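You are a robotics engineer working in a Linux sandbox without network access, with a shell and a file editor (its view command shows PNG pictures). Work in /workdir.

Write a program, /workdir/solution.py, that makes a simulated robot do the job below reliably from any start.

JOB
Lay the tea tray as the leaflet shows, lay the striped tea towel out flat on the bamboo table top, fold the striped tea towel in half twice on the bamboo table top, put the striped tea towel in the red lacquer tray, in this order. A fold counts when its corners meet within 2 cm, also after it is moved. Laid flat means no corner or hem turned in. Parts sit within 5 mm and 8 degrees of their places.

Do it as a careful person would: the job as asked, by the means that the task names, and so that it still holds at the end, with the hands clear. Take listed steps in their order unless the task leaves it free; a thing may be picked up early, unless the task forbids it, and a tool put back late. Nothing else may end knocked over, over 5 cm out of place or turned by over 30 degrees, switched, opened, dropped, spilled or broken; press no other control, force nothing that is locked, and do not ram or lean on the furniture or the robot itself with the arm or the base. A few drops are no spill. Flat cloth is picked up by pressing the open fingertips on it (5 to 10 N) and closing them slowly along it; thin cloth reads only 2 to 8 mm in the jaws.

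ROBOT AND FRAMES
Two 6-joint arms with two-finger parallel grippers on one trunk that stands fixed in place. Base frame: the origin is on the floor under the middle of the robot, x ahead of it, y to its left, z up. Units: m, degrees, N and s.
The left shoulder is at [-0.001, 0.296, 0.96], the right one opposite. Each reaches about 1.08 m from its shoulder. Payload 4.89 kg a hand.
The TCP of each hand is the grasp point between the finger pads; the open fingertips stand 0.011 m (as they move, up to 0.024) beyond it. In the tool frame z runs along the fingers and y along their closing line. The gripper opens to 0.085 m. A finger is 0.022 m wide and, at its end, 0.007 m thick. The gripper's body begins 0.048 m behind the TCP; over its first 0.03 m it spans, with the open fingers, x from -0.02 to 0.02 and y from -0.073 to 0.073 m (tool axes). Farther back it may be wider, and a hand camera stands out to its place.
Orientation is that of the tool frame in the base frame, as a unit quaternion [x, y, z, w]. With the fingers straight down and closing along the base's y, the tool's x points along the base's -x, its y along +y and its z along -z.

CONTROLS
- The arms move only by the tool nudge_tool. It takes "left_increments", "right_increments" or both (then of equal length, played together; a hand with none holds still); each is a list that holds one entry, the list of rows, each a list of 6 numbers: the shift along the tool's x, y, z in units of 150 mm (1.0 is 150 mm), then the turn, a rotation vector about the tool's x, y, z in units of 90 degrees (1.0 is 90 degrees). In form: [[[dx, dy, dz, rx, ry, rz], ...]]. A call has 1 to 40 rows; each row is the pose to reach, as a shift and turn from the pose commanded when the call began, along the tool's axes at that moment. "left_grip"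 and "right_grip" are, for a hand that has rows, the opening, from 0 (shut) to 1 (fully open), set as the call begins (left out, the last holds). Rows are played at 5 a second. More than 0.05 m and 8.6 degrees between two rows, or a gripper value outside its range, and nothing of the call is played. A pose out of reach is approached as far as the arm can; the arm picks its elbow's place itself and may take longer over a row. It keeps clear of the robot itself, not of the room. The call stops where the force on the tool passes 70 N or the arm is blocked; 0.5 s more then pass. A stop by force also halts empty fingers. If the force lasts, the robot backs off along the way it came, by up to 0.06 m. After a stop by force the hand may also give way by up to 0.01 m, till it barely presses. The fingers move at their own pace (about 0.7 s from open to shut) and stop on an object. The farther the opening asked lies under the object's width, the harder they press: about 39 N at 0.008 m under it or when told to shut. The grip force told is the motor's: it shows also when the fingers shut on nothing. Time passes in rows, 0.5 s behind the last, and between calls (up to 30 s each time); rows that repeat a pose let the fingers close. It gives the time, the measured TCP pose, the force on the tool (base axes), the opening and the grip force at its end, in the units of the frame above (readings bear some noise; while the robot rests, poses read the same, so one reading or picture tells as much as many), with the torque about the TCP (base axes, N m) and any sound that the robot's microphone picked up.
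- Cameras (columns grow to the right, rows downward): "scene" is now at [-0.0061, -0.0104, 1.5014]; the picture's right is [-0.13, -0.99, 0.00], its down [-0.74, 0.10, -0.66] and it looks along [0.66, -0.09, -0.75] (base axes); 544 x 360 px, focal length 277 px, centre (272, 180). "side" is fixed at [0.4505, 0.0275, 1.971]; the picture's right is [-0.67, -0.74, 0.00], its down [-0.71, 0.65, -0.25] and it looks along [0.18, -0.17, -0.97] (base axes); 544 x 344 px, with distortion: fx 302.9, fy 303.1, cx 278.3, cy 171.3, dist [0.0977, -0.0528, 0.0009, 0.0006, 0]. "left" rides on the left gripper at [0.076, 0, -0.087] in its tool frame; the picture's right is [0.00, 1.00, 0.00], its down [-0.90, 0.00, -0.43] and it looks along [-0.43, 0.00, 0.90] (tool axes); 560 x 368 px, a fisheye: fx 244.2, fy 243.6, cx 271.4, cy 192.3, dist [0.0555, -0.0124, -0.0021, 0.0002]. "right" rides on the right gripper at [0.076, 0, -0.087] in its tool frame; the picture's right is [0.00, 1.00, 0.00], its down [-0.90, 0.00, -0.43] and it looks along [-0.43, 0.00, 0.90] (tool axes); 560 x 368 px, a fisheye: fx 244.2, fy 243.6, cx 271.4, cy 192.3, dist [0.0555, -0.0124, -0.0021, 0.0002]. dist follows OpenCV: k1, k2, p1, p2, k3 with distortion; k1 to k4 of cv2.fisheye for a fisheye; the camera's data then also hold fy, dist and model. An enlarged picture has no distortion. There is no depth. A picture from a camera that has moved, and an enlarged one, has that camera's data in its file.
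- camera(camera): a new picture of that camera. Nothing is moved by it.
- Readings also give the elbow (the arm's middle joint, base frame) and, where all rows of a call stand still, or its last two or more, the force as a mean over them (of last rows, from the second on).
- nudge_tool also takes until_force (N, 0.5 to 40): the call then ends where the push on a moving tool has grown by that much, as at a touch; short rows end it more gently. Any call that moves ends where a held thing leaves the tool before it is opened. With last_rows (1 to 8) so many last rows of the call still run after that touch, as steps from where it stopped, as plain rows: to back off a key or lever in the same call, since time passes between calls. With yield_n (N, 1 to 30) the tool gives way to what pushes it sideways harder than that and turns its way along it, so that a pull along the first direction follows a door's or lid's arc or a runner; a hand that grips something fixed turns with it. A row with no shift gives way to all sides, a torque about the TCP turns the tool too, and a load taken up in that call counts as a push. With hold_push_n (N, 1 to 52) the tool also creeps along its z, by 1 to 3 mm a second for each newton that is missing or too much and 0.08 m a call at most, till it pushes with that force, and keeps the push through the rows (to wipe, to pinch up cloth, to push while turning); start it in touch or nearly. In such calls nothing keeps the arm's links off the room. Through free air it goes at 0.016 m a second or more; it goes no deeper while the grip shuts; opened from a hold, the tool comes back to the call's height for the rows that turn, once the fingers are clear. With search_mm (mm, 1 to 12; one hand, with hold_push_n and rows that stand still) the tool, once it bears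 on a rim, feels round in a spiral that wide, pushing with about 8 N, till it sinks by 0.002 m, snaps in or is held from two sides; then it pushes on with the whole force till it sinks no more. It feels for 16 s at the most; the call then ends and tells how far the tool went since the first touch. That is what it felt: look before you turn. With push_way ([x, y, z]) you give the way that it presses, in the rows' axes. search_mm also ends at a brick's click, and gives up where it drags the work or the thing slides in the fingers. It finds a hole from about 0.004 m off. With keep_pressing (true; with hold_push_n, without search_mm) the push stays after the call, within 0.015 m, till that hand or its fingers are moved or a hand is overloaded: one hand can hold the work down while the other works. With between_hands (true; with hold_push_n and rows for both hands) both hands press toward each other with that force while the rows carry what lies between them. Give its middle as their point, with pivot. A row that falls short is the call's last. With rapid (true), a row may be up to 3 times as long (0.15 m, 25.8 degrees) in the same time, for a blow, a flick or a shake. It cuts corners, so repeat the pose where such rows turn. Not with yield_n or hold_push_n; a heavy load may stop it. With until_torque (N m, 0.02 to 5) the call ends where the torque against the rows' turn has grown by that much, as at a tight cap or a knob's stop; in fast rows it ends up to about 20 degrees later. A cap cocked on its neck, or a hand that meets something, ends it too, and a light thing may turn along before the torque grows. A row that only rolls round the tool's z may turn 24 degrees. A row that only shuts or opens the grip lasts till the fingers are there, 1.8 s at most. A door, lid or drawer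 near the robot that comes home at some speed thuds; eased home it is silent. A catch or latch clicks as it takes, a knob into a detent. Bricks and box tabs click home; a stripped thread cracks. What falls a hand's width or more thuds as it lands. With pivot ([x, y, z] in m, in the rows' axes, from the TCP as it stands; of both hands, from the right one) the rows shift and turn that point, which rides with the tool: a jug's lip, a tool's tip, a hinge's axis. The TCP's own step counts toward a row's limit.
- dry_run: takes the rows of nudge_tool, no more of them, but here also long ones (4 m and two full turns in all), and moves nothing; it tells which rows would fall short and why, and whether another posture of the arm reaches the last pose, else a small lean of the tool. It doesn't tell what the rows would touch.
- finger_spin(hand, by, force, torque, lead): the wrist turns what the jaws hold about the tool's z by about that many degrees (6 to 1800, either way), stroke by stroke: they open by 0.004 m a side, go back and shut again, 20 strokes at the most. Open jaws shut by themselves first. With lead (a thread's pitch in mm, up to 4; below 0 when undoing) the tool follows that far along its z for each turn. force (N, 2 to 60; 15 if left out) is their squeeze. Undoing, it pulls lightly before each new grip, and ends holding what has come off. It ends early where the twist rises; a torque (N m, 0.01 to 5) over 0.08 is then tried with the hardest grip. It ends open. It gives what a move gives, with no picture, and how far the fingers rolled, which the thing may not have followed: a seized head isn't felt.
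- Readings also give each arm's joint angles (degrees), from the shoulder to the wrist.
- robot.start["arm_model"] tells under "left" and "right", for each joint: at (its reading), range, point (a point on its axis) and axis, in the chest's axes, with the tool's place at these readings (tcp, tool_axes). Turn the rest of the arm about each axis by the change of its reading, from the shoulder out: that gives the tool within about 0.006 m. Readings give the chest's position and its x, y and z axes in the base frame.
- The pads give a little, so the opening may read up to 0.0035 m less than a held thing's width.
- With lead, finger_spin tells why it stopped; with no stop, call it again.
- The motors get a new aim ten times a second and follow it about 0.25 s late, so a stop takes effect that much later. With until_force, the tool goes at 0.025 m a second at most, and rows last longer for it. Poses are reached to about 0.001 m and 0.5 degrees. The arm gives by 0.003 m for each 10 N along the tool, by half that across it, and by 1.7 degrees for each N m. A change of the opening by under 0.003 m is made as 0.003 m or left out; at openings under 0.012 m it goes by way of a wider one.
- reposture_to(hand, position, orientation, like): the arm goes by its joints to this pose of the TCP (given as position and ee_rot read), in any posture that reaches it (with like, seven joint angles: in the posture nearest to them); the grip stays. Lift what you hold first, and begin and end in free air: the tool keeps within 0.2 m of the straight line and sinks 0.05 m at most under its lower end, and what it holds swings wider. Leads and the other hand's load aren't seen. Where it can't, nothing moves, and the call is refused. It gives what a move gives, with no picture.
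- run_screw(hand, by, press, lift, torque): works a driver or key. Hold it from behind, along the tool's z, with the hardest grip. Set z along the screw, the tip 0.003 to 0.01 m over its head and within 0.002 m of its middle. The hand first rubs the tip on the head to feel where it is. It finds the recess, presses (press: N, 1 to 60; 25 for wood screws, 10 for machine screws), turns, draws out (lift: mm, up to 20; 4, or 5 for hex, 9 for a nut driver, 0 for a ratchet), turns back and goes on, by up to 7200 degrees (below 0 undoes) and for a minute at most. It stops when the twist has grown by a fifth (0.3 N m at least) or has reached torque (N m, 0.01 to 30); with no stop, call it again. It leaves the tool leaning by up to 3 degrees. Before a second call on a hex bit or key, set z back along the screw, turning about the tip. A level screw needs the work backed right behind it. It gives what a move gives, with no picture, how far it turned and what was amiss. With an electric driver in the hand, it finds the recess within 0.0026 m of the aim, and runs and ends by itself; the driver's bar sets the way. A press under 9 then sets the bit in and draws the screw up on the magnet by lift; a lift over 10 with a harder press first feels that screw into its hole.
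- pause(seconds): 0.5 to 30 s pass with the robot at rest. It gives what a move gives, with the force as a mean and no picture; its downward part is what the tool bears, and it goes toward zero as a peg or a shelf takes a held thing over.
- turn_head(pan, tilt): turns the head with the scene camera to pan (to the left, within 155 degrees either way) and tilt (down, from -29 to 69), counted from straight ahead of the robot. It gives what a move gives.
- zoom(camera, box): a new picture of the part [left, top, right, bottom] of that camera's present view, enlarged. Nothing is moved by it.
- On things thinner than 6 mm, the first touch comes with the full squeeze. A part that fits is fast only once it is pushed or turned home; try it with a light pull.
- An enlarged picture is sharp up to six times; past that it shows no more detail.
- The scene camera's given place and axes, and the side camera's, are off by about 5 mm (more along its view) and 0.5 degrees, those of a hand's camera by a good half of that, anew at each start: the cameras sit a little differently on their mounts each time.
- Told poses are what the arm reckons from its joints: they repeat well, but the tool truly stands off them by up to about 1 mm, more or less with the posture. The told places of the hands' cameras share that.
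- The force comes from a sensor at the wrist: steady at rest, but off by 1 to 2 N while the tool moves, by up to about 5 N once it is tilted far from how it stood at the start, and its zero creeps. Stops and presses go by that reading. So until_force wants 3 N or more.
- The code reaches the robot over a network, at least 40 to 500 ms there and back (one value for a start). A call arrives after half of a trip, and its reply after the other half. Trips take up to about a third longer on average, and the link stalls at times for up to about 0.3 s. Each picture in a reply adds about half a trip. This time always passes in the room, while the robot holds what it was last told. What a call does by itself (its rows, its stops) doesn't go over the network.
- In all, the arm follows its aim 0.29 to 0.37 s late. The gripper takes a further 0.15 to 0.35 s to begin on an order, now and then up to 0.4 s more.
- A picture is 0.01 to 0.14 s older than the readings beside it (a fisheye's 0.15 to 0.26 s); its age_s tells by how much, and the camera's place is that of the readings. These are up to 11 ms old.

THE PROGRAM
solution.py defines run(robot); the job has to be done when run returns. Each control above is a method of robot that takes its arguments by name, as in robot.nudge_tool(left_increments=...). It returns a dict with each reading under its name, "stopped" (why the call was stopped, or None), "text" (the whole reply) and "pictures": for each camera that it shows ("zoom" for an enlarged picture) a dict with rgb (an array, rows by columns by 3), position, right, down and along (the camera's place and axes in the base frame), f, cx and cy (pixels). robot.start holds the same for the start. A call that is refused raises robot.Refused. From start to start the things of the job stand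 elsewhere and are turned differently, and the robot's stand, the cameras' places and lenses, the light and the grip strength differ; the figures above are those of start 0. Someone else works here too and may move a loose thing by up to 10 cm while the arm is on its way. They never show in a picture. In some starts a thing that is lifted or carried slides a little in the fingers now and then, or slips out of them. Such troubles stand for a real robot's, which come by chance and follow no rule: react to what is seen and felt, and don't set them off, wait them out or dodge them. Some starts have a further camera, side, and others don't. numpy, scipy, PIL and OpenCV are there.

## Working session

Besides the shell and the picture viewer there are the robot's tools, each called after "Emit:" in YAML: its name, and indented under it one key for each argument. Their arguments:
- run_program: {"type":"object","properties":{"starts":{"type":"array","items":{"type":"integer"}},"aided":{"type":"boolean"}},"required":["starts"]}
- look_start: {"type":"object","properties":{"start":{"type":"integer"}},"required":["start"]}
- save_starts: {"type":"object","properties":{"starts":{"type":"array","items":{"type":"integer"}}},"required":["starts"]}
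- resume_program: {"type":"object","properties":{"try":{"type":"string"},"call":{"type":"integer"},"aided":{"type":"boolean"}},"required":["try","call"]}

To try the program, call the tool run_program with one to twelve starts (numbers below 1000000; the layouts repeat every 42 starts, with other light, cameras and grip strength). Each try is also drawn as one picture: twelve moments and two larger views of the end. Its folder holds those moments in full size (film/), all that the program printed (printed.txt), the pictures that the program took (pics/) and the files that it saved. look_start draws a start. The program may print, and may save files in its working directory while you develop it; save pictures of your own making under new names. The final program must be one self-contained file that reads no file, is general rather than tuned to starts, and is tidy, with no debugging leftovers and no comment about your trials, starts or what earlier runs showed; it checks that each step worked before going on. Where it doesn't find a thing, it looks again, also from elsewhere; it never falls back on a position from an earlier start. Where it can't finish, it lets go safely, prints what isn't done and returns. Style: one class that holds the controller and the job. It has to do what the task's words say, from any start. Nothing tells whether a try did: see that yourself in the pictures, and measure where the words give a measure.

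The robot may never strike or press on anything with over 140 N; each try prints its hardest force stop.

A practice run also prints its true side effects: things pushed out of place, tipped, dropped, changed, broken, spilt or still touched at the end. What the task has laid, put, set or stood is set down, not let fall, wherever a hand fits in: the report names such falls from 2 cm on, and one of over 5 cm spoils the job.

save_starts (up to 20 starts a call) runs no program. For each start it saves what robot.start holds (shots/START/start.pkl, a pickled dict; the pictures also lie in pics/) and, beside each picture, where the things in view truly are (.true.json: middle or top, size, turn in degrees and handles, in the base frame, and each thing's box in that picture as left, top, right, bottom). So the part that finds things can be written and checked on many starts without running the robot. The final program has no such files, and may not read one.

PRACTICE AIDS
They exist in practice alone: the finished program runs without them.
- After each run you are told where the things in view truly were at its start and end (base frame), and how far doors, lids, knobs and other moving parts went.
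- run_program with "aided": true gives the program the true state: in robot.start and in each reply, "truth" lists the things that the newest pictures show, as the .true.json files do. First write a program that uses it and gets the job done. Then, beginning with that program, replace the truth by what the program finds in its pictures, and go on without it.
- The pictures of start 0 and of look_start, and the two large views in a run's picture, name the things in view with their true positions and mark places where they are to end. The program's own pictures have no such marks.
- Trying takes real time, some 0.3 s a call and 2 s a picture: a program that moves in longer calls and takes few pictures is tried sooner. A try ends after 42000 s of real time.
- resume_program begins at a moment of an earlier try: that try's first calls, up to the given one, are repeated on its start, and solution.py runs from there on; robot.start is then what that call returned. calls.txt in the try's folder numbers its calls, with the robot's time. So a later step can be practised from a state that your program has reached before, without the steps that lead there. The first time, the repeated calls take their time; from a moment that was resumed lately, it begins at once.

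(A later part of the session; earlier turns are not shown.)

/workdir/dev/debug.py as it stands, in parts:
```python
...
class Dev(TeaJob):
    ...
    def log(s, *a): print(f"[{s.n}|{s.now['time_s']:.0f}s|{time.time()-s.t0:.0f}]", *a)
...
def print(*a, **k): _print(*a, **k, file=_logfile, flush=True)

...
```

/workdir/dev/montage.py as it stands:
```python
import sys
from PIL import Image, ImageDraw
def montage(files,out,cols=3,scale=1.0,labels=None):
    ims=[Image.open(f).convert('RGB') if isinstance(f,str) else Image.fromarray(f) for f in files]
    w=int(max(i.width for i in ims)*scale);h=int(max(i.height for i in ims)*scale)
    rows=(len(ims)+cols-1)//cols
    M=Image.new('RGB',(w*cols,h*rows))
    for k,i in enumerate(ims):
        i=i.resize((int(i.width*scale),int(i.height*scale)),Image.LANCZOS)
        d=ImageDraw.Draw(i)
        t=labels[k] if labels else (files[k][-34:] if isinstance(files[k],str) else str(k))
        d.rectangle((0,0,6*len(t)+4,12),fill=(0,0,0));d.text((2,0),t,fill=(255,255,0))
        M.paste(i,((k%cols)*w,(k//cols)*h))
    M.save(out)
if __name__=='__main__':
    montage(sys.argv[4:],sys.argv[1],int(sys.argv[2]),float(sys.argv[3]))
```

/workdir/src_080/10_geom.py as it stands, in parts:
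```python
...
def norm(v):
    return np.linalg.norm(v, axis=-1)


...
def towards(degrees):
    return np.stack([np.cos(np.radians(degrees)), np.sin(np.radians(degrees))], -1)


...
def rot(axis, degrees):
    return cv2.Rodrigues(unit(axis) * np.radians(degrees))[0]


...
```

```bash
cd /workdir && for r in 085_start8 086_start16 087_start8 087_start16; do echo == $r; grep -v "^\[.*\] sits.*True" runs/$r/log.txt | cut -c1-170 | tail -16; done; cat > dev/t79.py <<'E'
exec(open('/workdir/dev/util.py').read())
import re,ast
R=[]
for d in sorted(glob.glob('runs/0[6-9][0-9]_start*')):
    T=None
    for f in sorted(glob.glob(d+'/look*.pkl'))[::-1]:
        try: p=pickle.load(open(f,'rb'))
        except Exception: continue
        T=p['truth']; break
    if not T or not all(k in T for k in('tea tray','clay teapot','teapot lid')) or T['teapot lid'][0]['centre'][2]<.81: continue
    tr=T['tea tray'][0]; Rm=rot(Z,tr['yaw']+180)[:2,:2]
    loc=lambda t:(np.array(t['centre'][:2])-tr['centre'][:2])@Rm*1000
    L=[l for l in open(d+'/log.txt') if "set_part_down ['teapot'" in l]
    if not L: continue
    a=ast.literal_eval(L[-1].split('set_part_down ')[1].split(' -> ')[0])[1]
    tilt=np.array(a[4:])@towards(a[3])
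    cups=sorted([loc(t) for t in T['small tea cup']],key=lambda c:c[0])
    if len(cups)!=3: continue
    R.append([*loc(T['clay teapot'][0]),*loc(T['teapot lid'][0]),a[3],tilt,*np.ravel(cups)])
R=np.array(R); print(len(R)); print(R.mean(0).round(1)); print(R.std(0).round(1))
e=np.hypot(R[:,0]+58.2,R[:,1]); l=np.hypot(R[:,2]+58.2,R[:,3]); print(np.percentile(e,[50,90,98,100]),np.percentile(l,[50,90,98,100]))
for t in np.unique(R[:,5].round()):
    W=R[R[:,5].round()==t]; print(t,len(W),W[:,:5].mean(0).round(1),W[:,:4].std(0).round(1))
E
python3 dev/t79.py
```

```text
== 085_start8
[120|230s|8] inspect_tray [[0.7327, -0.5371, 88.7852]] -> None
[122|234s|11] locate [3, 'pic', 0] -> [[0.7021, -0.5191, 0.758], None, 'arr(401, 561)']
[127|246s|20] take_part ['cup', [0.7021, -0.5191, 0.758], [0.7021, -0.5202, 0.8057, 90.0, -0.0, -5.0]] -> True
[130|255s|28] lower_part [[0.575, -0.4601, 0.7877, 90.0, -0.0, -5.0]] -> 0.7867
[130|255s|28] set_part_down ['cup', [0.575, -0.4601, 0.7877, 90.0, -0.0, -5.0]] -> True
[138|269s|38] sits [3, 'pic'] -> False
[138|269s|38] sits [3, 'pic'] -> False
[138|269s|38] inspect_tray [[0.733, -0.5379, 88.7852]] -> None
[142|275s|43] locate [3, 'pic', 1] -> [[0.5736, -0.4572, 0.74], None, 'arr(401, 561)']
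[147|287s|53] take_part ['cup', [0.5736, -0.4572, 0.74], [0.5736, -0.4583, 0.7877, 90.0, -0.0, -5.0]] -> True
[150|297s|62] lower_part [[0.7016, -0.5198, 0.8057, 90.0, -0.0, -5.0]] -> 0.8062
[150|297s|62] set_part_down ['cup', [0.7016, -0.5198, 0.8057, 90.0, -0.0, -5.0]] -> True
[159|311s|73] inspect_tray [[0.7309, -0.539, 86.7852]] -> None
[159|311s|73] lay_tea_tray [] -> None
[159|311s|73] LAID [([0.735, -0.595, 0.785], 0), ([0.736, -0.595, 0.82], 0), ([0.702, -0.519, 0.774], 0), ([0.76, -0.488, 0.774], 0), ([0.702, -0.457, 0.774], 0)]
[159|311s|73] END
== 086_start16
[114|213s|9] inspect_tray [[0.7317, -0.4355, 89.0811]] -> None
[116|216s|12] locate [4, 'pic', 0] -> [[0.7007, -0.3557, 0.758], None, 'arr(401, 561)']
[121|226s|20] take_part ['cup', [0.7007, -0.3557, 0.758], [0.7009, -0.356, 0.7937, -60.0, -2.5, 4.3301]] -> True
[124|235s|28] lower_part [[0.5732, -0.3593, 0.7757, -60.0, -2.5, 4.3301]] -> 0.7755
[124|235s|28] set_part_down ['cup', [0.5732, -0.3593, 0.7757, -60.0, -2.5, 4.3301]] -> True
[132|248s|37] sits [4, 'pic'] -> False
[132|248s|37] sits [4, 'pic'] -> False
[132|248s|37] inspect_tray [[0.7314, -0.4356, 89.0811]] -> None
[136|254s|42] locate [4, 'pic', 1] -> [[0.5659, -0.3614, 0.74], None, 'arr(401, 561)']
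[141|264s|49] take_part ['cup', [0.5659, -0.3614, 0.74], [0.5661, -0.3617, 0.7757, -60.0, -2.5, 4.3301]] -> True
[144|273s|56] lower_part [[0.7, -0.3561, 0.7937, -60.0, -2.5, 4.3301]] -> 0.7948
[144|273s|56] set_part_down ['cup', [0.7, -0.3561, 0.7937, -60.0, -2.5, 4.3301]] -> True
[153|286s|66] inspect_tray [[0.732, -0.4343, 88.0811]] -> None
[153|286s|66] lay_tea_tray [] -> None
[153|286s|66] LAID [([0.733, -0.493, 0.785], 0), ([0.732, -0.493, 0.82], 0), ([0.701, -0.418, 0.774], 0), ([0.7, -0.356, 0.774], 0), ([0.76, -0.387, 0.774], 0)]
[153|286s|66] END
== 087_start8
[77|152s|117] sits [3, 'pic'] -> False
[77|152s|117] sits [4, 'pic'] -> False
[77|152s|117] sits [4, 'pic'] -> False
[77|152s|117] inspect_tray [[0.7304, -0.5377, 87.3142]] -> None
[79|156s|120] locate [3, 'pic', 0] -> [[0.5026, -0.568, 0.74], None, 'arr(401, 561)']
[84|165s|127] take_part ['cup', [0.5026, -0.568, 0.74], [0.5029, -0.5679, 0.7757, 30.0, -4.3301, -2.5]] -> True
[87|175s|135] lower_part [[0.7018, -0.5184, 0.7937, -15.0, -4.8296, 1.2941]] -> 0.7941
[87|175s|135] set_part_down ['cup', [0.7018, -0.5184, 0.7937, -15.0, -4.8296, 1.2941]] -> True
[94|184s|143] locate [4, 'pic', 0] -> [[0.5011, -0.2956, 0.74], None, 'arr(401, 561)']
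[99|196s|151] take_part ['cup', [0.5011, -0.2956, 0.74], [0.501, -0.2953, 0.7757, 105.0, 1.2941, -4.8296]] -> True
[102|208s|161] lower_part [[0.7016, -0.4556, 0.7937, 105.0, 1.2941, -4.8296]] -> 0.7932
[102|208s|161] set_part_down ['cup', [0.7016, -0.4556, 0.7937, 105.0, 1.2941, -4.8296]] -> True
[111|222s|172] inspect_tray [[0.732, -0.5356, 86.9026]] -> None
[111|222s|172] lay_tea_tray [] -> None
[111|222s|172] LAID [([0.735, -0.596, 0.785], 0), ([0.736, -0.597, 0.82], 0), ([0.7, -0.517, 0.774], 0), ([0.761, -0.489, 0.774], 0), ([0.702, -0.457, 0.774], 0)]
[111|222s|172] END
== 087_start16
[59|106s|84] locate [2, 'pic', 1] -> [[0.6205, -0.2322, 0.74], None, 'arr(401, 561)']
[64|115s|91] take_part ['cup', [0.6205, -0.2322, 0.74], [0.6207, -0.2321, 0.7757, 30.0, -4.3301, -2.5]] -> True
[67|126s|100] lower_part [[0.7596, -0.3866, 0.7937, 30.0, -4.3301, -2.5]] -> 0.794
[67|126s|100] set_part_down ['cup', [0.7596, -0.3866, 0.7937, 30.0, -4.3301, -2.5]] -> True
[74|134s|108] locate [3, 'pic', 0] -> [[0.4946, -0.4245, 0.74], None, 'arr(401, 561)']
[79|143s|115] take_part ['cup', [0.4946, -0.4245, 0.74], [0.4938, -0.4243, 0.7764, -15.0, 9.6593, -2.5882]] -> True
[82|155s|124] lower_part [[0.6991, -0.4181, 0.7944, -15.0, 9.6593, -2.5882]] -> 0.7946
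[82|155s|124] set_part_down ['cup', [0.6991, -0.4181, 0.7944, -15.0, 9.6593, -2.5882]] -> True
[89|164s|132] locate [4, 'pic', 0] -> [[0.5272, -0.2153, 0.74], None, 'arr(401, 561)']
[94|174s|139] take_part ['cup', [0.5272, -0.2153, 0.74], [0.5273, -0.2156, 0.7757, -60.0, -2.5, 4.3301]] -> True
[97|184s|148] lower_part [[0.7, -0.3561, 0.7937, -60.0, -2.5, 4.3301]] -> 0.795
[97|184s|148] set_part_down ['cup', [0.7, -0.3561, 0.7937, -60.0, -2.5, 4.3301]] -> True
[106|197s|158] inspect_tray [[0.7302, -0.4348, 90.0701]] -> None
[106|197s|158] lay_tea_tray [] -> None
[106|197s|158] LAID [([0.733, -0.494, 0.785], 0), ([0.732, -0.494, 0.82], 0), ([0.701, -0.419, 0.774], 0), ([0.7, -0.356, 0.774], 0), ([0.759, -0.387, 0.774], 0)]
[106|197s|158] END
105
[-59.8  -0.  -59.6   0.2  87.  -23.   16.6  33.   47.5 -25.6  78.8  33.2]
[ 0.8  1.1  1.1  1.6 12.9  4.7  1.9  7.2  1.2  1.   2.3  2.9]
[2.0591 2.9732 3.414  3.4409] [2.0591 3.4986 4.1017 4.2942]
-40.0 1 [-61.    1.  -61.   -1.   49.8] [0. 0. 0. 0.]
-35.0 4 [-59.8   1.2 -59.8   0.5  49.9] [0.4 0.8 1.1 0.5]
-30.0 8 [-59.6   0.4 -59.3   0.4  76.2] [0.7 0.7 1.  1.5]
-25.0 39 [-59.4  -0.3 -59.4  -0.2  88.9] [0.7 1.  0.7 1.7]
-20.0 45 [-60.   -0.1 -59.7   0.5  91.1] [0.9 1.1 1.2 1.5]
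-15.0 8 [-60.4  -0.1 -60.2  -0.3  88.6] [0.5 1.1 1.3 1.9]
```

Emit:
resume_program:
  try: "082_start33"
  call: 255
  aided: true

```text
start 33: the program ran to its end; ended at 744 s after 72 calls; force stops 0; side effects: none; picture: runs/088_start33/film.png
truly, at the start (base frame, m): clay teapot middle [0.575, -0.417, 0.767], turned -96.0 degrees; teapot lid middle [0.528, -0.527, 0.754], turned -13.0 degrees; small tea cup middle [0.513, -0.237, 0.756], turned 57.0 degrees; small tea cup middle [0.489, -0.426, 0.756], turned -74.0 degrees; small tea cup middle [0.483, -0.349, 0.756], turned 67.0 degrees; striped tea towel middle [0.67, -0.127, 0.762], its own corners [[0.662, -0.013, 0.741], [0.631, -0.125, 0.742], [0.685, -0.248, 0.741], [0.766, -0.053, 0.768]], 22% lying open; bamboo table top top [0.784, -0.12, 0.74], turned -90.0 degrees; towel tray top [0.705, 0.169, 0.744], turned -99.0 degrees; red lacquer tray middle [0.705, 0.169, 0.749], turned -99.0 degrees
truly, at the end (base frame, m): clay teapot middle [0.735, -0.494, 0.785], turned -90.0 degrees; teapot lid middle [0.736, -0.495, 0.82], turned -13.0 degrees; small tea cup middle [0.7, -0.355, 0.774], turned 57.0 degrees; small tea cup middle [0.76, -0.387, 0.774], turned -74.0 degrees; small tea cup middle [0.701, -0.418, 0.774], turned 67.0 degrees; striped tea towel middle [0.706, 0.18, 0.748], its own corners [[0.791, 0.241, 0.745], [0.772, 0.236, 0.751], [0.794, 0.245, 0.745], [0.788, 0.248, 0.75]], 26% lying open; bamboo table top top [0.784, -0.12, 0.74], turned -90.0 degrees; towel tray top [0.705, 0.169, 0.744], turned -99.0 degrees; red lacquer tray middle [0.705, 0.169, 0.749], turned -99.0 degrees
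```

```bash
cd /workdir && cut -c1-230 runs/088_start33/log.txt; diff -r src_080 src
```

```text
[258|590s|2] TOWEL check2 [[279, 575, 1], [272, 577, 3], [282, 582, 4], [281, 580, 6]] 0.26 0.764 [0.0, 0.0853]
[258|590s|2] SHEET True ([151.0, 181.0, 145.0, 180.0], 0.0017, [2.0, 7.0, 2.0, 3.0]) area 1.028
[258|590s|2] CHECKPOINT 258 
[264|608s|53] STOP stopped in row 11 (left hand): the held thing left the tool; the commanded pose is now the measured one
[268|616s|60] TOWEL check2 [[89, 516, 1], [87, 509, 3], [82, 519, 4], [84, 518, 6]] 0.26 0.765 [0.0853, 0.0853]
[268|616s|60] SHEET True ([181.0, 152.0, 180.0, 146.0], 0.0009, [4.0, 2.0, 7.0, 1.0]) area 1.036
[268|616s|60] CHECKPOINT 268 
[274|633s|103] STOP stopped in row 12 (left hand): the held thing left the tool; the commanded pose is now the measured one
[278|641s|109] TOWEL check2 [[-15, 518, -9], [-19, 512, -2], [-24, 522, -3], [-23, 520, -1]] 0.26 0.765 [0.0853, 0.0853]
[278|641s|109] SHEET True ([172.0, 153.0, 171.0, 146.0], 0.0014, [3.0, 2.0, 9.0, 1.0]) area 0.984
[278|641s|109] CHECKPOINT 278 
[280|644s|110] find_red_tray [] -> [[0.7066, 0.1707], -9.1302]
[289|663s|152] JAWS 4 [0.0015, 0.0853]
[290|663s|154] TOWEL jaws [[-14, 502, -10], [-9, 484, 2], [-18, 504, -10], [-16, 491, 1]] 0.26 0.765 [0.0015, 0.0853]
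[290|663s|154]    tips [[-6.0, 505.0, 5.0], [51.0, 189.0, 263.0]] [[-0.1, -1.8, 0.8], [-0.9, -0.2, -0.5]]
[292|667s|163] TOWEL faces [[-15, 502, -10], [-10, 484, 3], [-19, 503, -11], [-21, 496, -4]] 0.26 0.765 [0.0848, 0.0853]
[292|667s|163]    tips [[13.0, 510.0, 27.0], [51.0, 189.0, 263.0]] [[-2.0, -3.5, 1.0], [-1.0, 0.0, -0.2]]
[295|674s|167] TOWEL check2 [[-15, 502, -10], [-10, 484, 3], [-19, 503, -11], [-21, 496, -4]] 0.26 0.765 [0.0848, 0.0853]
[295|674s|167] SHEET True ([173.0, 153.0, 173.0, 146.0], 0.0014, [3.0, 2.0, 9.0, 4.0]) area 0.995
[295|674s|167] CHECKPOINT 295 
[305|698s|207] TOWEL check2 [[-13, 516, -8], [-8, 498, 3], [-16, 519, -9], [-18, 511, -3]] 0.26 0.764 [0.0848, 0.0853]
[305|698s|207] SHEET True ([173.0, 153.0, 173.0, 146.0], 0.0018, [3.0, 2.0, 9.0, 3.0]) area 0.990
[305|698s|207] CHECKPOINT 305 
[307|700s|209] find_red_tray [] -> [[0.7063, 0.1706], -9.2726]
[316|720s|242] JAWS 4 [0.006, 0.0853]
[317|720s|244] TOWEL jaws [[-11, 514, 18], [-8, 501, 7], [-15, 518, 26], [-19, 515, 27]] 0.26 0.767 [0.006, 0.0853]
[317|720s|244]    tips [[-7.0, 499.0, 5.0], [53.0, 189.0, 261.0]] [[-0.1, -1.8, 3.5], [0.3, 0.1, -0.1]]
[318|720s|245] TOWEL faces [[-11, 514, 17], [-8, 501, 7], [-15, 518, 26], [-19, 515, 27]] 0.26 0.767 [0.006, 0.0853]
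[318|720s|245]    tips [[-7.0, 499.0, 5.0], [53.0, 189.0, 261.0]] [[-0.1, -1.8, 3.5], [0.3, 0.1, -0.1]]
[321|731s|297] TOWEL carry [[343, 820, 32], [330, 821, 20], [346, 825, 41], [343, 830, 43]] 0.26 0.783 [0.0045, 0.0853]
[322|731s|299] TOWEL laid [[343, 820, 32], [330, 821, 20], [346, 825, 41], [343, 830, 43]] 0.26 0.783 [0.0045, 0.0853]
[322|731s|299]    tips [[328.0, 819.0, 18.0], [53.0, 189.0, 261.0]] [[-2.2, -0.6, 1.5], [0.4, -0.2, 0.3]]
[327|744s|320] TOWEL check2 [[354, 830, 5], [335, 825, 11], [357, 834, 5], [351, 837, 10]] 0.26 0.767 [0.0225, 0.0853]
[327|744s|320] SHEET True ([152.0, 186.0, 146.0, 184.0], 0.0015, [2.0, 11.0, 7.0, 3.0]) area 1.054
[327|744s|320] CHECKPOINT 327 
[327|744s|320] settle_in_tray [] -> None
[327|744s|320] put_in_tray [[[0.5835000276565552, -0.19050000607967377], [0.7346000075340271, -0.18479999899864197], [0.7196000218391418, -0.004800000227987766], [0.5745999813079834, -0.01080000028014183]]] -> None
[327|744s|320] MEET end [21, 5, 9, 25, 20, 8]
[327|744s|320] END
diff -r src_080/00_head.py src/00_head.py
36c36
<             "low": 0.013, "play": 0.003},
---
>             "low": 0.013, "play": 0.003, "bottom": (0.0113, 0.0077)},
diff -r src_080/25_teavision.py src/25_teavision.py
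109,112c109,113
< def find_knob(pic, foot, reach):
<     """The exact place of the lid's foot, by the round edges of its knob, or None."""
<     step, top = 0.0004, foot + 0.0265 * Z
<     points = grid(top, 0.026, step, top[2])
---
> def circle_votes(pic, middle, radius, width, faint):
>     """Points round a middle, and how clearly a level circle shows round each, be it lighter or darker inside.
>     So many percent of the picture's edges count as faint."""
>     step = 0.0004
>     points = grid(middle, 0.026, step, middle[2])
116,118c117,119
<     edges /= np.abs(edges) + np.percentile(np.abs(edges), 85) + 1e-12
<     x, y = np.mgrid[-25:26, -25:26] * step
<     band = np.abs(np.hypot(x, y) - 0.0062) < 0.0017
---
>     edges /= np.abs(edges) + np.percentile(np.abs(edges), faint) + 1e-12
>     x, y = np.mgrid[-30:31, -30:31] * step
>     band = np.abs(np.hypot(x, y) - radius) < width
120c121,127
<     votes = cv2.filter2D(edges.real, -1, kernel.real) + cv2.filter2D(edges.imag, -1, kernel.imag)
---
>     return points, cv2.filter2D(edges.real, -1, kernel.real) + cv2.filter2D(edges.imag, -1, kernel.imag)
> 
> 
> def find_knob(pic, foot, reach):
>     """The exact place of the lid's foot, by the round edges of its knob, or None."""
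>     top = foot + 0.0265 * Z
>     points, votes = circle_votes(pic, top, 0.0062, 0.0017, 85)
122a130,137
> 
> 
> def cup_leans(pic, foot):
>     """Tells whether the bottom inside a cup lies off the middle of its rim."""
>     radius, height = PARTS["cup"]["bottom"]
>     points, votes = circle_votes(pic, foot + height * Z, radius, 0.0005, 50)
>     off = norm(points[..., :2] - foot[:2])
>     return votes[off < 0.0015].max() <= 0.6 * votes[off < 0.008].max()
diff -r src_080/50_tea.py src/50_tea.py
114,115c114
<             astray = len(self.seated) == len(PLACES) and self.loose_parts(wide)
<             if misses or astray or rough is None or tray_shift(rough, self.tray) > 0.009:
---
>             if misses or len(self.seated) == len(PLACES) or rough is None or tray_shift(rough, self.tray) > 0.009:
161c160,161
<         """A loose part for a place: its foot, its spout's heading if it has one, and the things round it."""
---
>         """A loose part for a place: its foot, its spout's heading if it has one, and the things round it.
>         A cup that leans on the tray can't be measured exactly, but it has to go before another one comes."""
165c165,167
<         for rough in sorted(loose, key=lambda foot: norm(foot[:2] - self.tray[:2])) + [self.place(slot)]:
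---
>         loose.sort(key=lambda foot: norm(foot[:2] - self.tray[:2]))
>         loose.insert(0 if attempt and kind == "cup" else len(loose), self.place(slot))
>         for rough in loose:
169a172,173
>             if foot is None and kind == "cup" and self.over_tea_tray(rough):
>                 foot = next((p for k, p in self.loose_parts(near) if k == kind and norm(p - rough) < 0.025), None)
193c197
<         if foot is None or norm(foot - place) > play:
---
>         if foot is None or norm(foot - place) > play or kind == "cup" and cup_leans(pic, foot):
304,305c308,310
<         """Lowers the part into its seat; if it has slid in the fingers and won't sink, feels for the deepest spot."""
<         aims = [put + pose(vec(side * PARTS[kind]["play"] * towards(put[3]), 0)) for side in (0, 1, -1, 2, -2)]
---
>         """Lowers the part into its seat; if it won't sink, feels round for the deepest spot."""
>         aims = [put + pose(PARTS[kind]["play"] * rot(Z, put[3]) @ (ahead, aside, 0))
>                 for ahead, aside in ((0, 0), (1, 0), (-1, 0), (0, 1), (0, -1), (2, 0), (-2, 0))]
diff -r src_080/60_cloth.py src/60_cloth.py
477c477
<         for sheet in self.turn_to_edge(sheet, QUARTERED, 1, self.lane):
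---
>         for attempt, sheet in enumerate(self.turn_to_edge(sheet, QUARTERED, 1, self.lane)):
480c480
<             if self.scoop({"left": (sheet[3, 1], -45, 40, 1)}, OPEN, layers=4):
---
>             if self.scoop({"left": (sheet[3, 1] - min(0.006 * attempt, 0.01), -45, 40, 1)}, OPEN, layers=4):
```

```bash
cd /workdir && cat > dev/t100.py <<'E'
import glob,re,ast,numpy as np
np.set_printoptions(precision=1,suppress=True,linewidth=200)
def spread(c): c=np.array(c,float); return np.linalg.norm(c[:,None]-c,axis=-1).max()
rows=[]
for d in sorted(glob.glob('runs/0[5-9][0-9]_start*')):
    if d[5:8]<'059': continue
    try: L=open(d+'/log.txt').read().split('\n')
    except: continue
    before=None; armed=False; cur=None
    for i,l in enumerate(L):
        m=re.search(r'TOWEL (\w+) (\[\[.*?\]\]) \S+ \S+ (\[.*\])',l)
        if m:
            c=np.array(ast.literal_eval(m[2])); o=ast.literal_eval(m[3])
            if m[1]=='check2':
                if cur is not None and c[:,0].mean()>50: cur['end']=spread(c); cur=None
                before=c
            if m[1]=='faces' and armed:
                tips=ast.literal_eval(re.search(r'tips (\[\[.*?\]\])',L[i+1])[1])[0]
                ok=o[0]<.02; ty=tips[1]-(0 if ok else 5)
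                cur=dict(run=d[5:],before=before,ty=ty,ok=ok,jaw=o[0],s0=spread(before),s1=spread(c),end=np.nan); rows.append(cur)
                if not ok: cur=None
                armed=False
        if 'find_red_tray' in l and before is not None and before[:,0].mean()<10 and spread(before)<60: armed=True
for r in sorted(rows,key=lambda r:r['before'][:,1].mean()-r['ty']):
    b=r['before']; print(r['run'].ljust(14),'OK  ' if r['ok'] else 'MISS','jaw %.1f'%(1000*r['jaw']),'depth mean %.0f min %.0f'%(b[:,1].mean()-r['ty'],b[:,1].min()-r['ty']),'x',b[:,0],'z',b[:,2],'spread %.0f -> %.0f -> %.0f'%(r['s0'],r['s1'],r['end']))
E
python3 dev/t100.py
```

```text
059_start85    OK   jaw 4.4 depth mean -39 min -46 x [-26 -26 -10 -13] z [-5  5 -1  3] spread 22 -> 300 -> 16
082_start33    MISS jaw 85.3 depth mean 7 min -1 x [-13 -16 -20 -22] z [-6 -5 -6 -2] spread 15 -> 17 -> nan
067_start325   OK   jaw 4.0 depth mean 9 min 0 x [-23 -26 -18 -17] z [-10   8   2   7] spread 20 -> 19 -> 16
059_start199   OK   jaw 4.4 depth mean 10 min 8 x [-25 -23 -20 -22] z [  3  11 -14 -12] spread 25 -> 8 -> 21
066_start274   OK   jaw 4.3 depth mean 11 min 6 x [-19 -25 -20 -20] z [-15  -7  -3   0] spread 15 -> 14 -> 13
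066_start260   OK   jaw 4.3 depth mean 11 min 3 x [-18 -22 -16 -17] z [-13   1   6   6] spread 21 -> 18 -> 15
069_start397   OK   jaw 4.0 depth mean 12 min 4 x [-17 -24 -22 -21] z [-13   1  -2   0] spread 17 -> 15 -> 14
066_start267   OK   jaw 4.4 depth mean 12 min -3 x [-16 -20 -28  -9] z [-13   3   6   3] spread 30 -> 22 -> 25
088_start33    OK   jaw 6.0 depth mean 12 min -1 x [-13  -8 -16 -18] z [-8  3 -9 -3] spread 25 -> 27 -> 25
059_start141   OK   jaw 4.5 depth mean 12 min 4 x [-26 -28 -23 -17] z [ -4  -7 -10 -18] spread 22 -> 19 -> 13
059_start61    OK   jaw 3.9 depth mean 12 min 8 x [-23 -26 -22 -22] z [-11  -5   1   2] spread 14 -> 16 -> 16
065_start111   OK   jaw 4.0 depth mean 12 min 4 x [-16 -23 -26 -25] z [-17   0  -2   1] spread 27 -> 14 -> 21
066_start258   OK   jaw 4.3 depth mean 13 min 3 x [-12 -16 -24 -24] z [-11   6   2   3] spread 26 -> 19 -> 24
082_start33    MISS jaw 85.3 depth mean 13 min 10 x [-12 -18 -21 -22] z [-10  -5  -7  -3] spread 12 -> 19 -> nan
082_start33    MISS jaw 85.3 depth mean 13 min 7 x [-17 -21 -26 -25] z [-9 -2 -4 -2] spread 11 -> 13 -> nan
082_start570   OK   jaw 4.1 depth mean 13 min 11 x [-17 -22 -25 -25] z [-9  0  1  6] spread 18 -> 15 -> 11
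088_start33    MISS jaw 84.8 depth mean 13 min 7 x [-15 -19 -24 -23] z [-9 -2 -3 -1] spread 12 -> 25 -> nan
066_start270   OK   jaw 4.4 depth mean 13 min 9 x [-14 -16 -24 -24] z [-7  6  5  7] spread 19 -> 15 -> 16
068_start342   OK   jaw 5.5 depth mean 13 min 7 x [-13 -21 -26 -22] z [-13  -2  -4  -2] spread 19 -> 15 -> 16
069_start381   OK   jaw 4.4 depth mean 13 min 7 x [-19 -25 -24 -25] z [-11  -2  -2   0] spread 13 -> 13 -> 11
069_start384   OK   jaw 4.0 depth mean 13 min 5 x [-21 -23 -23 -23] z [-10   1   0   2] spread 15 -> 17 -> 16
067_start296   OK   jaw 4.4 depth mean 14 min 6 x [-20 -24 -21 -21] z [-16  -2   1   2] spread 18 -> 14 -> 11
059_start136   OK   jaw 7.2 depth mean 14 min 10 x [-20 -21 -23 -20] z [-14  -5   2   5] spread 21 -> 12 -> 13
065_start87    OK   jaw 4.3 depth mean 14 min 7 x [-23 -28 -21 -22] z [-15  -6  -6  -2] spread 15 -> 17 -> 14
066_start269   OK   jaw 5.6 depth mean 14 min 8 x [-21 -23 -24 -25] z [-4 -6 11 -3] spread 19 -> 13 -> 16
082_start549   OK   jaw 4.4 depth mean 14 min 10 x [-14 -21 -26 -26] z [-13  -2  -3   0] spread 18 -> 14 -> 11
065_start100   OK   jaw 4.5 depth mean 14 min 10 x [-19 -23 -25 -23] z [-18  -5  -6  -3] spread 18 -> 9 -> 17
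065_start103   OK   jaw 4.3 depth mean 14 min 5 x [-20 -24 -24 -24] z [-13  -4  -3   0] spread 22 -> 13 -> 18
069_start388   OK   jaw 4.4 depth mean 14 min 9 x [-25 -27 -22 -21] z [-7  4  6  8] spread 16 -> 11 -> 10
065_start112   OK   jaw 4.0 depth mean 15 min 11 x [-12 -23 -25 -24] z [-17  -2  -2   1] spread 23 -> 12 -> 13
068_start341   OK   jaw 4.8 depth mean 15 min 4 x [-18  -7 -23 -24] z [-4  1  6 -2] spread 22 -> 28 -> 23
082_start546   OK   jaw 4.4 depth mean 15 min 10 x [-21 -22 -24 -22] z [-7 -3 -2  0] spread 7 -> 11 -> 8
065_start86    OK   jaw 0.0 depth mean 15 min 11 x [-27 -24 -24 -20] z [  6  -3  -4 -14] spread 23 -> 19 -> nan
067_start294   OK   jaw 3.9 depth mean 15 min 9 x [-23 -26 -23 -22] z [-12  -7  -4  -2] spread 12 -> 13 -> 12
068_start361   OK   jaw 4.3 depth mean 15 min 11 x [-16 -20 -23 -21] z [-9 -4 -3 -1] spread 12 -> 10 -> 13
082_start551   OK   jaw 4.3 depth mean 15 min 11 x [-21 -25 -22 -20] z [  1  -2  -3 -13] spread 14 -> 10 -> 11
066_start266   OK   jaw 3.9 depth mean 16 min 12 x [-21 -24 -27 -24] z [-15   0   3   4] spread 20 -> 9 -> 13
069_start400   OK   jaw 4.3 depth mean 16 min 11 x [-21 -25 -24 -22] z [-13  -5  -4  -1] spread 12 -> 11 -> 8
065_start91    OK   jaw 4.1 depth mean 16 min 12 x [-21 -21 -20 -12] z [ -2  -6  -8 -18] spread 19 -> 28 -> 25
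068_start348   OK   jaw 4.4 depth mean 16 min 12 x [-19 -21 -24 -25] z [-7 -4 -4  3] spread 14 -> 10 -> 13
066_start272   OK   jaw 4.1 depth mean 16 min 15 x [-18 -22 -23 -20] z [-14  -7  -5  -2] spread 13 -> 10 -> 7
069_start378   OK   jaw 4.4 depth mean 16 min 10 x [-16 -18 -22 -24] z [-8  0  1  1] spread 18 -> 17 -> 17
074_start463   OK   jaw 3.8 depth mean 16 min 12 x [-14 -16 -22 -23] z [-6  1  3  5] spread 15 -> 14 -> 13
079_start534   OK   jaw 4.0 depth mean 16 min 13 x [-12 -19 -22 -23] z [-13  -4  -3  -1] spread 16 -> 11 -> 10
059_start85    OK   jaw 0.0 depth mean 16 min 9 x [-26 -26 -10 -13] z [-5  5 -1  3] spread 22 -> 23 -> nan
065_start96    OK   jaw 4.0 depth mean 16 min 14 x [-21 -23 -23 -22] z [-7 -8  1 -4] spread 10 -> 7 -> 12
069_start407   OK   jaw 4.4 depth mean 16 min 14 x [-17 -18 -22 -21] z [-4 -2 -1  1] spread 7 -> 10 -> 11
082_start554   OK   jaw 4.5 depth mean 16 min 12 x [-21 -24 -21 -22] z [-10   2   3   4] spread 14 -> 9 -> 9
068_start337   OK   jaw 7.3 depth mean 16 min 12 x [-19 -21 -24 -25] z [-4 -5  9 -4] spread 16 -> 12 -> 18
079_start513   OK   jaw 4.9 depth mean 16 min 15 x [-24 -21 -20 -21] z [ 6  9 -3 -2] spread 12 -> 10 -> 14
059_start145   OK   jaw 4.3 depth mean 17 min 10 x [-23 -23 -22 -24] z [-9 -9  7  0] spread 18 -> 13 -> 14
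065_start93    OK   jaw 4.4 depth mean 17 min 10 x [-25 -23 -14 -14] z [ -1 -11  14   3] spread 29 -> 20 -> 18
066_start253   OK   jaw 4.4 depth mean 17 min 8 x [-24 -21 -15 -12] z [-16 -16  14  -3] spread 34 -> 24 -> 22
074_start472   OK   jaw 4.0 depth mean 17 min 14 x [-20 -21 -23 -21] z [-5 -7  1 -6] spread 10 -> 13 -> 10
082_start575   OK   jaw 4.3 depth mean 17 min 15 x [-12 -21 -23 -21] z [-13   1   3   4] spread 20 -> 8 -> 14
059_start84    OK   jaw 4.4 depth mean 17 min 11 x [-26 -25 -20 -25] z [ 2 13 -9  3] spread 26 -> 10 -> 19
079_start521   OK   jaw 4.4 depth mean 17 min 13 x [-22 -25 -18 -14] z [  4   2   0 -12] spread 19 -> 14 -> 11
068_start343   OK   jaw 4.0 depth mean 17 min 15 x [-24 -29 -22 -20] z [  2   0  -2 -10] spread 14 -> 14 -> 11
067_start319   OK   jaw 4.5 depth mean 18 min 11 x [-23 -25 -17 -18] z [-6 -7 14  3] spread 24 -> 20 -> 20
074_start479   OK   jaw 3.9 depth mean 18 min 16 x [-17 -20 -23 -24] z [-8  0  2  3] spread 14 -> 11 -> 14
074_start480   OK   jaw 4.0 depth mean 18 min 14 x [-19 -23 -24 -24] z [-14  -2  -1   1] spread 16 -> 9 -> 13
067_start304   OK   jaw 4.0 depth mean 18 min 16 x [-19 -22 -21 -19] z [-14  -9  -8  -4] spread 10 -> 8 -> 7
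074_start473   OK   jaw 3.9 depth mean 18 min 14 x [-21 -22 -22 -22] z [-10 -14  12  -4] spread 26 -> 14 -> 22
082_start559   OK   jaw 4.2 depth mean 18 min 15 x [-16 -19 -24 -26] z [-10   1   2   2] spread 16 -> 13 -> 13
065_start86    OK   jaw 4.3 depth mean 18 min 11 x [-25 -21 -30 -25] z [-11 -15  -3  -9] spread 18 -> 16 -> 18
067_start295   OK   jaw 4.5 depth mean 18 min 12 x [-22 -21 -15 -16] z [-10 -15   7   6] spread 25 -> 18 -> 14
067_start318   OK   jaw 4.5 depth mean 18 min 13 x [-25 -27 -22 -20] z [  3   3   3 -13] spread 18 -> 12 -> 16
069_start380   OK   jaw 4.3 depth mean 18 min 15 x [-19 -23 -19 -19] z [-14  -5   1   3] spread 17 -> 9 -> 7
074_start487   OK   jaw 4.1 depth mean 18 min 16 x [-19 -20 -19 -19] z [-6 -8  5 -4] spread 13 -> 8 -> 13
067_start324   OK   jaw 4.3 depth mean 18 min 15 x [-22 -24 -26 -24] z [-12 -11  -4  -2] spread 10 -> 10 -> 9
069_start391   OK   jaw 3.8 depth mean 18 min 16 x [-16 -24 -24 -24] z [-13  -1   1   3] spread 18 -> 9 -> 9
072_start441   OK   jaw 4.3 depth mean 18 min 15 x [-19 -21 -23 -24] z [-2 -2 16 -3] spread 20 -> 11 -> 26
079_start531   OK   jaw 2.4 depth mean 18 min 12 x [-23 -23 -24 -25] z [-6 -8  0 -5] spread 13 -> 38 -> 305
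066_start273   OK   jaw 4.3 depth mean 18 min 14 x [-25 -21 -19 -19] z [ 3  3 -1 -5] spread 12 -> 14 -> 16
068_start345   OK   jaw 4.4 depth mean 18 min 10 x [-18 -19 -25 -24] z [-4  0 -2  2] spread 19 -> 17 -> 20
074_start478   OK   jaw 4.8 depth mean 18 min 15 x [-18 -19 -23 -14] z [  8  -4  -6 -20] spread 29 -> 30 -> 27
067_start299   OK   jaw 3.9 depth mean 19 min 14 x [-17 -23 -23 -19] z [  3   0  -7 -15] spread 19 -> 12 -> 9
067_start323   OK   jaw 4.3 depth mean 19 min 16 x [-23 -19 -16 -20] z [ -5   0 -11  -7] spread 12 -> 14 -> 10
079_start525   OK   jaw 4.0 depth mean 19 min 17 x [-22 -20 -15 -16] z [ 8  2 -1 -3] spread 13 -> 17 -> 18
079_start529   OK   jaw 4.1 depth mean 19 min 14 x [-20 -25 -21 -20] z [-16  -7  -2   1] spread 17 -> 12 -> 9
082_start552   OK   jaw 4.4 depth mean 19 min 18 x [-19 -20 -23 -22] z [-7 -3 -2  0] spread 8 -> 11 -> 10
082_start556   OK   jaw 4.3 depth mean 19 min 15 x [-22 -22 -22 -21] z [ -9 -10   5  -8] spread 16 -> 11 -> 9
065_start95    OK   jaw 4.4 depth mean 19 min 16 x [-19 -21 -25 -24] z [-5 -6  5 -6] spread 13 -> 11 -> 15
068_start351   OK   jaw 4.0 depth mean 19 min 15 x [-18 -21 -22 -21] z [-10  -5  -3  -1] spread 12 -> 9 -> 12
082_start568   OK   jaw 4.4 depth mean 19 min 15 x [-19 -21 -23 -21] z [-12  -3  -2   0] spread 13 -> 9 -> 10
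069_start386   OK   jaw 3.9 depth mean 19 min 17 x [-18 -19 -23 -23] z [-8  2  3  4] spread 14 -> 13 -> 14
074_start469   OK   jaw 4.0 depth mean 19 min 17 x [-22 -23 -18 -17] z [  5  -2  -5 -10] spread 16 -> 13 -> 12
065_start88    OK   jaw 4.0 depth mean 20 min 17 x [-23 -26 -20 -19] z [ -2  -4  -4 -11] spread 10 -> 14 -> 8
067_start320   OK   jaw 4.5 depth mean 20 min 16 x [-22 -24 -18 -20] z [-11  -5  -1   1] spread 14 -> 5 -> 8
065_start107   OK   jaw 3.9 depth mean 20 min 17 x [-20 -24 -26 -24] z [-8  4  6  8] spread 17 -> 15 -> 13
079_start505   OK   jaw 4.5 depth mean 20 min 16 x [-22 -24 -22 -24] z [-16  -3  -3  -1] spread 15 -> 10 -> 8
079_start506   OK   jaw 4.3 depth mean 21 min 19 x [-16 -19 -24 -21] z [-9 -2 -1  2] spread 12 -> 9 -> 9
069_start383   OK   jaw 4.3 depth mean 22 min 21 x [-16 -19 -26 -23] z [-6  3  6  7] spread 16 -> 12 -> 14
065_start107   OK   jaw 7.3 depth mean 26 min 23 x [-13 -16 -24 -21] z [-8  2  2  2] spread 17 -> 15 -> 15
```

```bash
cd /workdir && python3 dev/lk2.py 3 520 088_33:276-320 && cat src/30_clothvision.py
```

```text
def stripe_pale(tone):
    green, blue = hues(tone)
    return (green > 0.08) & (blue > 0.19) & (blue + green > 0.29)


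def towel_view(pic, centre, half, front, back=np.inf, height=0.002):
    """The table from above: its points, and which of them are towel, teal cloth, paper, and in view.
    What is pale before the table's front or behind the leaflet's foot is no stripe."""
    points = grid(centre, half, VIEW_STEP, TABLE + height)
    tone, seen = sample(pic, points)
    teal = grown(grown(materials(tone)["teal"] & seen & (tone[..., 0] < 0.75), -1), 1)
    pale = stripe_pale(tone) & seen & (points[..., 0] > front)
    cloth = grown(grown(teal | pale & grown(teal, 11) & (points[..., 0] < back - 0.004), 2), -2)
    cloth = grown(grown(ndimage.binary_fill_holes(cloth), -1), 1)
    paper = grown(largest(grown(pale & ~cloth, -4), points[..., 0] > back), 4)
    return {"points": points, "towel": largest(cloth, teal), "teal": teal, "paper": paper, "seen": seen}


def covered(view):
    """The area that the towel covers, as a share of its whole."""
    return view["towel"].sum() * VIEW_STEP ** 2 / TOWEL.prod()


def extent(view):
    """The towel's greatest length as it lies."""
    return np.ptp(view["points"][view["towel"]][:, :2] @ towards(np.arange(0, 180, 10)).T, axis=0).max()


def outline(view):
    """The towel's outline in even steps, anticlockwise, and where it is the towel's own edge."""
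    contours, _ = cv2.findContours(view["towel"].astype(np.uint8), cv2.RETR_EXTERNAL, cv2.CHAIN_APPROX_NONE)
    if not contours or len(contours[0]) < 60:
        return np.zeros((0, 2)), np.zeros(0, bool)
    j, i = contours[0][:, 0].T
    line = ndimage.gaussian_filter1d(view["points"][i, j, :2], 1.0, axis=0, mode="wrap")
    own = ndimage.binary_erosion(view["seen"], iterations=3)[i, j]
    along = vec(0, np.cumsum(norm(np.diff(line, axis=0))))
    even = np.arange(0, along[-1], VIEW_STEP)
    return np.stack([np.interp(even, along, c) for c in line.T], 1), np.interp(even, along, own) > 0.5


def stripe_edges(view, inside):
    """The stripes' edges within a mask, as complex numbers: the squares of the tone's slopes."""
    gx, gy = np.gradient(cv2.GaussianBlur(view["teal"].astype(np.float32), (0, 0), 1.5))
    return ((gx + 1j * gy) ** 2)[inside]


def stripe_heading(view, centre, radius):
    """Which way the stripes run about a point."""
    inside = grown(view["towel"], -3) & (norm(view["points"][..., :2] - centre[:2]) < radius)
    return np.angle(stripe_edges(view, inside).sum(), deg=True) / 2 + 90


def rucked(view):
    """Whether stripes bend or break off well inside the outline, as they do where the top layer is out of place."""
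    edges = stripe_edges(view, grown(view["towel"], -8))
    askew = np.abs(np.angle(edges * edges.sum().conj(), deg=True)) > 50
    return np.sqrt(np.abs(edges[askew])).sum() * VIEW_STEP > 0.02


def find_tips(view):
    """The points of the outline as (tip, inward way, flaw); a true corner lying flat has a flaw under 1.
    The tip is where the hems meet, even if the cloth is curled there."""
    line, own = outline(view)
    before, after = (np.roll(line, k, axis=0) - line for k in (22, -22))
    angles = (heading(before.T) - heading(after.T)) % 360
    tips, steps = [], np.arange(12, 32)
    for i in np.flatnonzero((angles < 135) & (angles == ndimage.minimum_filter1d(angles, 31, mode="wrap"))):
        arms = [(i + side * steps) % len(line) for side in (-1, 1)]
        if not own[i] or own[np.hstack(arms)].mean() < 0.7:
            continue
        fits = [np.polyfit(steps, line[arm], 1) for arm in arms]
        (a, p), (b, q) = [(unit(slope), start) for slope, start in fits]
        bent = max(norm(np.vander(steps, 2) @ fit - line[arm]).max() for fit, arm in zip(fits, arms))
        meeting = p + a * np.linalg.lstsq(np.c_[a, -b], q - p, rcond=None)[0][0]
        blunt, inward = norm(meeting - line).min(), unit(a + b)
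        flaws = (abs((heading(a) - heading(b)) % 360 - 90) / 20, bent / 0.003, blunt / 0.015)
        tips.append((meeting if blunt < 0.014 else line[i], inward, norm(flaws)))
    return tips


def end_of(view, line, way):
    """The towel's outermost point in some way, and the way from there into the cloth."""
    tip = line[np.argmax(line @ way)]
    cloth = view["points"][view["towel"]][:, :2]
    return tip, unit(cloth[norm(cloth - tip) < 0.05].mean(0) - tip)


def plain_length(view, start, way):
    """How far a narrow band runs from a point before it meets a stripe or leaves the cloth."""
    band = np.arange(0.01, 0.15, VIEW_STEP)[:, None, None] * towards(way) + np.outer((-0.004, 0.004), towards(way + 90))
    cells = np.moveaxis((start + band - view["points"][0, 0, :2]) / VIEW_STEP, -1, 0)
    return VIEW_STEP * np.cumprod(ndimage.map_coordinates(view["teal"], cells, order=0).all(1)).sum()


def short_edges(view):
    """The short edges that lie open behind a doubled towel, the clearest first; no stripe crosses them.
    For each: the hand for its corner, the corner, the ways along it and into the cloth, and its other end."""
    (line, _), edges = outline(view), []
    for tip, middle, flaw in find_tips(view):
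        for hand in HANDS:
            along, inward = towards(heading(middle) + 45 * SIDE[hand] * np.array([1, -1]))
            plain = max(plain_length(view, tip + depth * inward, heading(along) + askew)
                        for depth in (0.02, 0.026) for askew in (-8, 0, 8))
            beside = (np.abs((line - tip) @ inward) < 0.07) & (norm(line - tip) < TOWEL[1] + 0.02)
            end = end_of(view, line[beside], along - 0.3 * inward)
            lacking = abs(norm(end[0] - tip) - TOWEL[1])
            crossing = wrap(stripe_heading(view, tip + 0.08 * along + 0.02 * inward, 0.04) - heading(along), 180)
            if flaw < 2 and tip[0] > line[:, 0].mean() and (plain > 0.07 or abs(crossing) < 25) and lacking < 0.08:
                edges.append((flaw + 20 * lacking - 10 * plain, hand, tip, along, inward, end))
    return [edge[1:] for edge in sorted(edges, key=lambda edge: edge[0])]


def lies_open(view):
    """Whether most of the towel is spread, with its stripes running across the table's depth."""
    middle = view["points"][view["towel"]].mean(0)
    return covered(view) > 0.65 and abs(wrap(stripe_heading(view, middle, 0.12) - 90, 180)) < 30


def edge_ends(view, way):
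    """For each hand, its corner of the edge that faces that way: (tip, way along the hem, way inward)."""
    (line, _), tips, ends = outline(view), find_tips(view), {}
    turn = wrap(stripe_heading(view, line.mean(0), 0.12) - 90, 180)
    for hand in HANDS:
        outward = towards(heading(way + SIDE[hand] * Y) + turn)
        end = line[np.argmax(line @ outward)]
        near = [t for t in tips if norm(t[0] - end) < 0.025 and t[1] @ outward < -0.9]
        tip, inward, _ = min(near + [(end, -outward, 3.0)], key=lambda t: t[2])
        ends[hand] = (tip, *towards(heading(inward) + 45 * SIDE[hand] * way[0] * np.array([1, -1])))
    return ends


def fit_sheet(view):
    """The four corners of the towel as it lies (near right, far right, far left, near left), and the
    largest distance between its outline and the straight sides, away from the corners."""
    line, own = outline(view)
    if len(line) == 0 or own.mean() < 0.9:
        return None
    box = cv2.boxPoints(cv2.minAreaRect(line.astype(np.float32))).astype(float)
    corners = box[np.argsort(heading((box - box.mean(0)).T))]
    for _ in range(2):
        sides = []
        nearest = side_distances(line, corners).argmin(0)
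        for k in range(4):
            if np.sum(nearest == k) < 10:
                return None
            sides.append(cv2.fitLine(1000 * line[nearest == k], cv2.DIST_HUBER, 0, 0.01, 0.001).reshape(2, 2))
        corners = np.array([p + a * np.linalg.lstsq(np.c_[a, -b], q - p, rcond=None)[0][0]
                            for (a, p), (b, q) in zip(np.roll(sides, 1, axis=0), sides)]) / 1000
    plain = line[norm(line - corners[:, None]).min(0) > 0.04]
    return corners, np.percentile(vec(0, side_distances(plain, corners).min(0)), 99)


def lies_as(view, size, slack=0.016, blunt=0.013, over=(0.012, 0.012)):
    """The towel's corners if it covers a neat rectangle of that size (along x, along y), else None."""
    sheet, uneven = fit_sheet(view) or (None, np.inf)
    if uneven > slack or (corner_gaps(view, sheet) > blunt).any() or rucked(view):
        return None
    excess = norm(np.roll(sheet, -1, axis=0) - sheet) - np.tile(size, 2)
    return sheet if -slack < excess.min() and (excess < np.tile(over, 2)).all() else None


def corner_gaps(view, sheet):
    """How far the cloth stays from each corner; a curled one leaves a gap."""
    return norm(outline(view)[0] - sheet[:, None]).min(1)


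def reach_beyond(pic, corner, back):
    """How far the very tip of the cloth is seen beyond the place of its far right corner."""
    points = grid(corner, 0.03, 0.0005, TABLE + 0.002)
    tone, seen = sample(pic, points)
    cloth = largest((materials(tone)["teal"] | stripe_pale(tone) & (points[..., 0] < back - 0.004)) & seen)
    return ((points[cloth][:, :2] - corner) @ towards(-45)).max(initial=0)


def side_distances(points, corners):
    sides = (np.roll(corners, -1, axis=0) - corners)[:, None]
    offsets = points - corners[:, None]
    share = np.clip((offsets * sides).sum(-1) / (sides ** 2).sum(-1), 0, 1)
    return norm(offsets - share[..., None] * sides)


def find_red_tray(pic, centre):
    """The red tray's middle and the heading of its length, or None."""
    points = grid(centre, 0.35, VIEW_STEP, TABLE + RED_RIM)
    tone, seen = sample(pic, points)
    red = largest(grown(grown(grown(materials(tone)["red"] & seen, 3), -6), 3))
    if red.sum() < 0.25 * RED_TRAY.prod() / VIEW_STEP ** 2:
        return None
    middle, size, angle = cv2.minAreaRect(points[red][:, :2].astype(np.float32))
    if np.abs(np.sort(size)[::-1] - RED_TRAY).max() > 0.015:
        return None
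    return np.array(middle), wrap(angle + 90 * (size[0] < size[1]), 180)


def depth_in(red_tray, points):
    """How far inside the red tray's outline points lie."""
    middle, turn = red_tray
    return (RED_TRAY / 2 - np.abs((points[..., :2] - middle) @ rot(Z, turn)[:2, :2])).min(-1)
```

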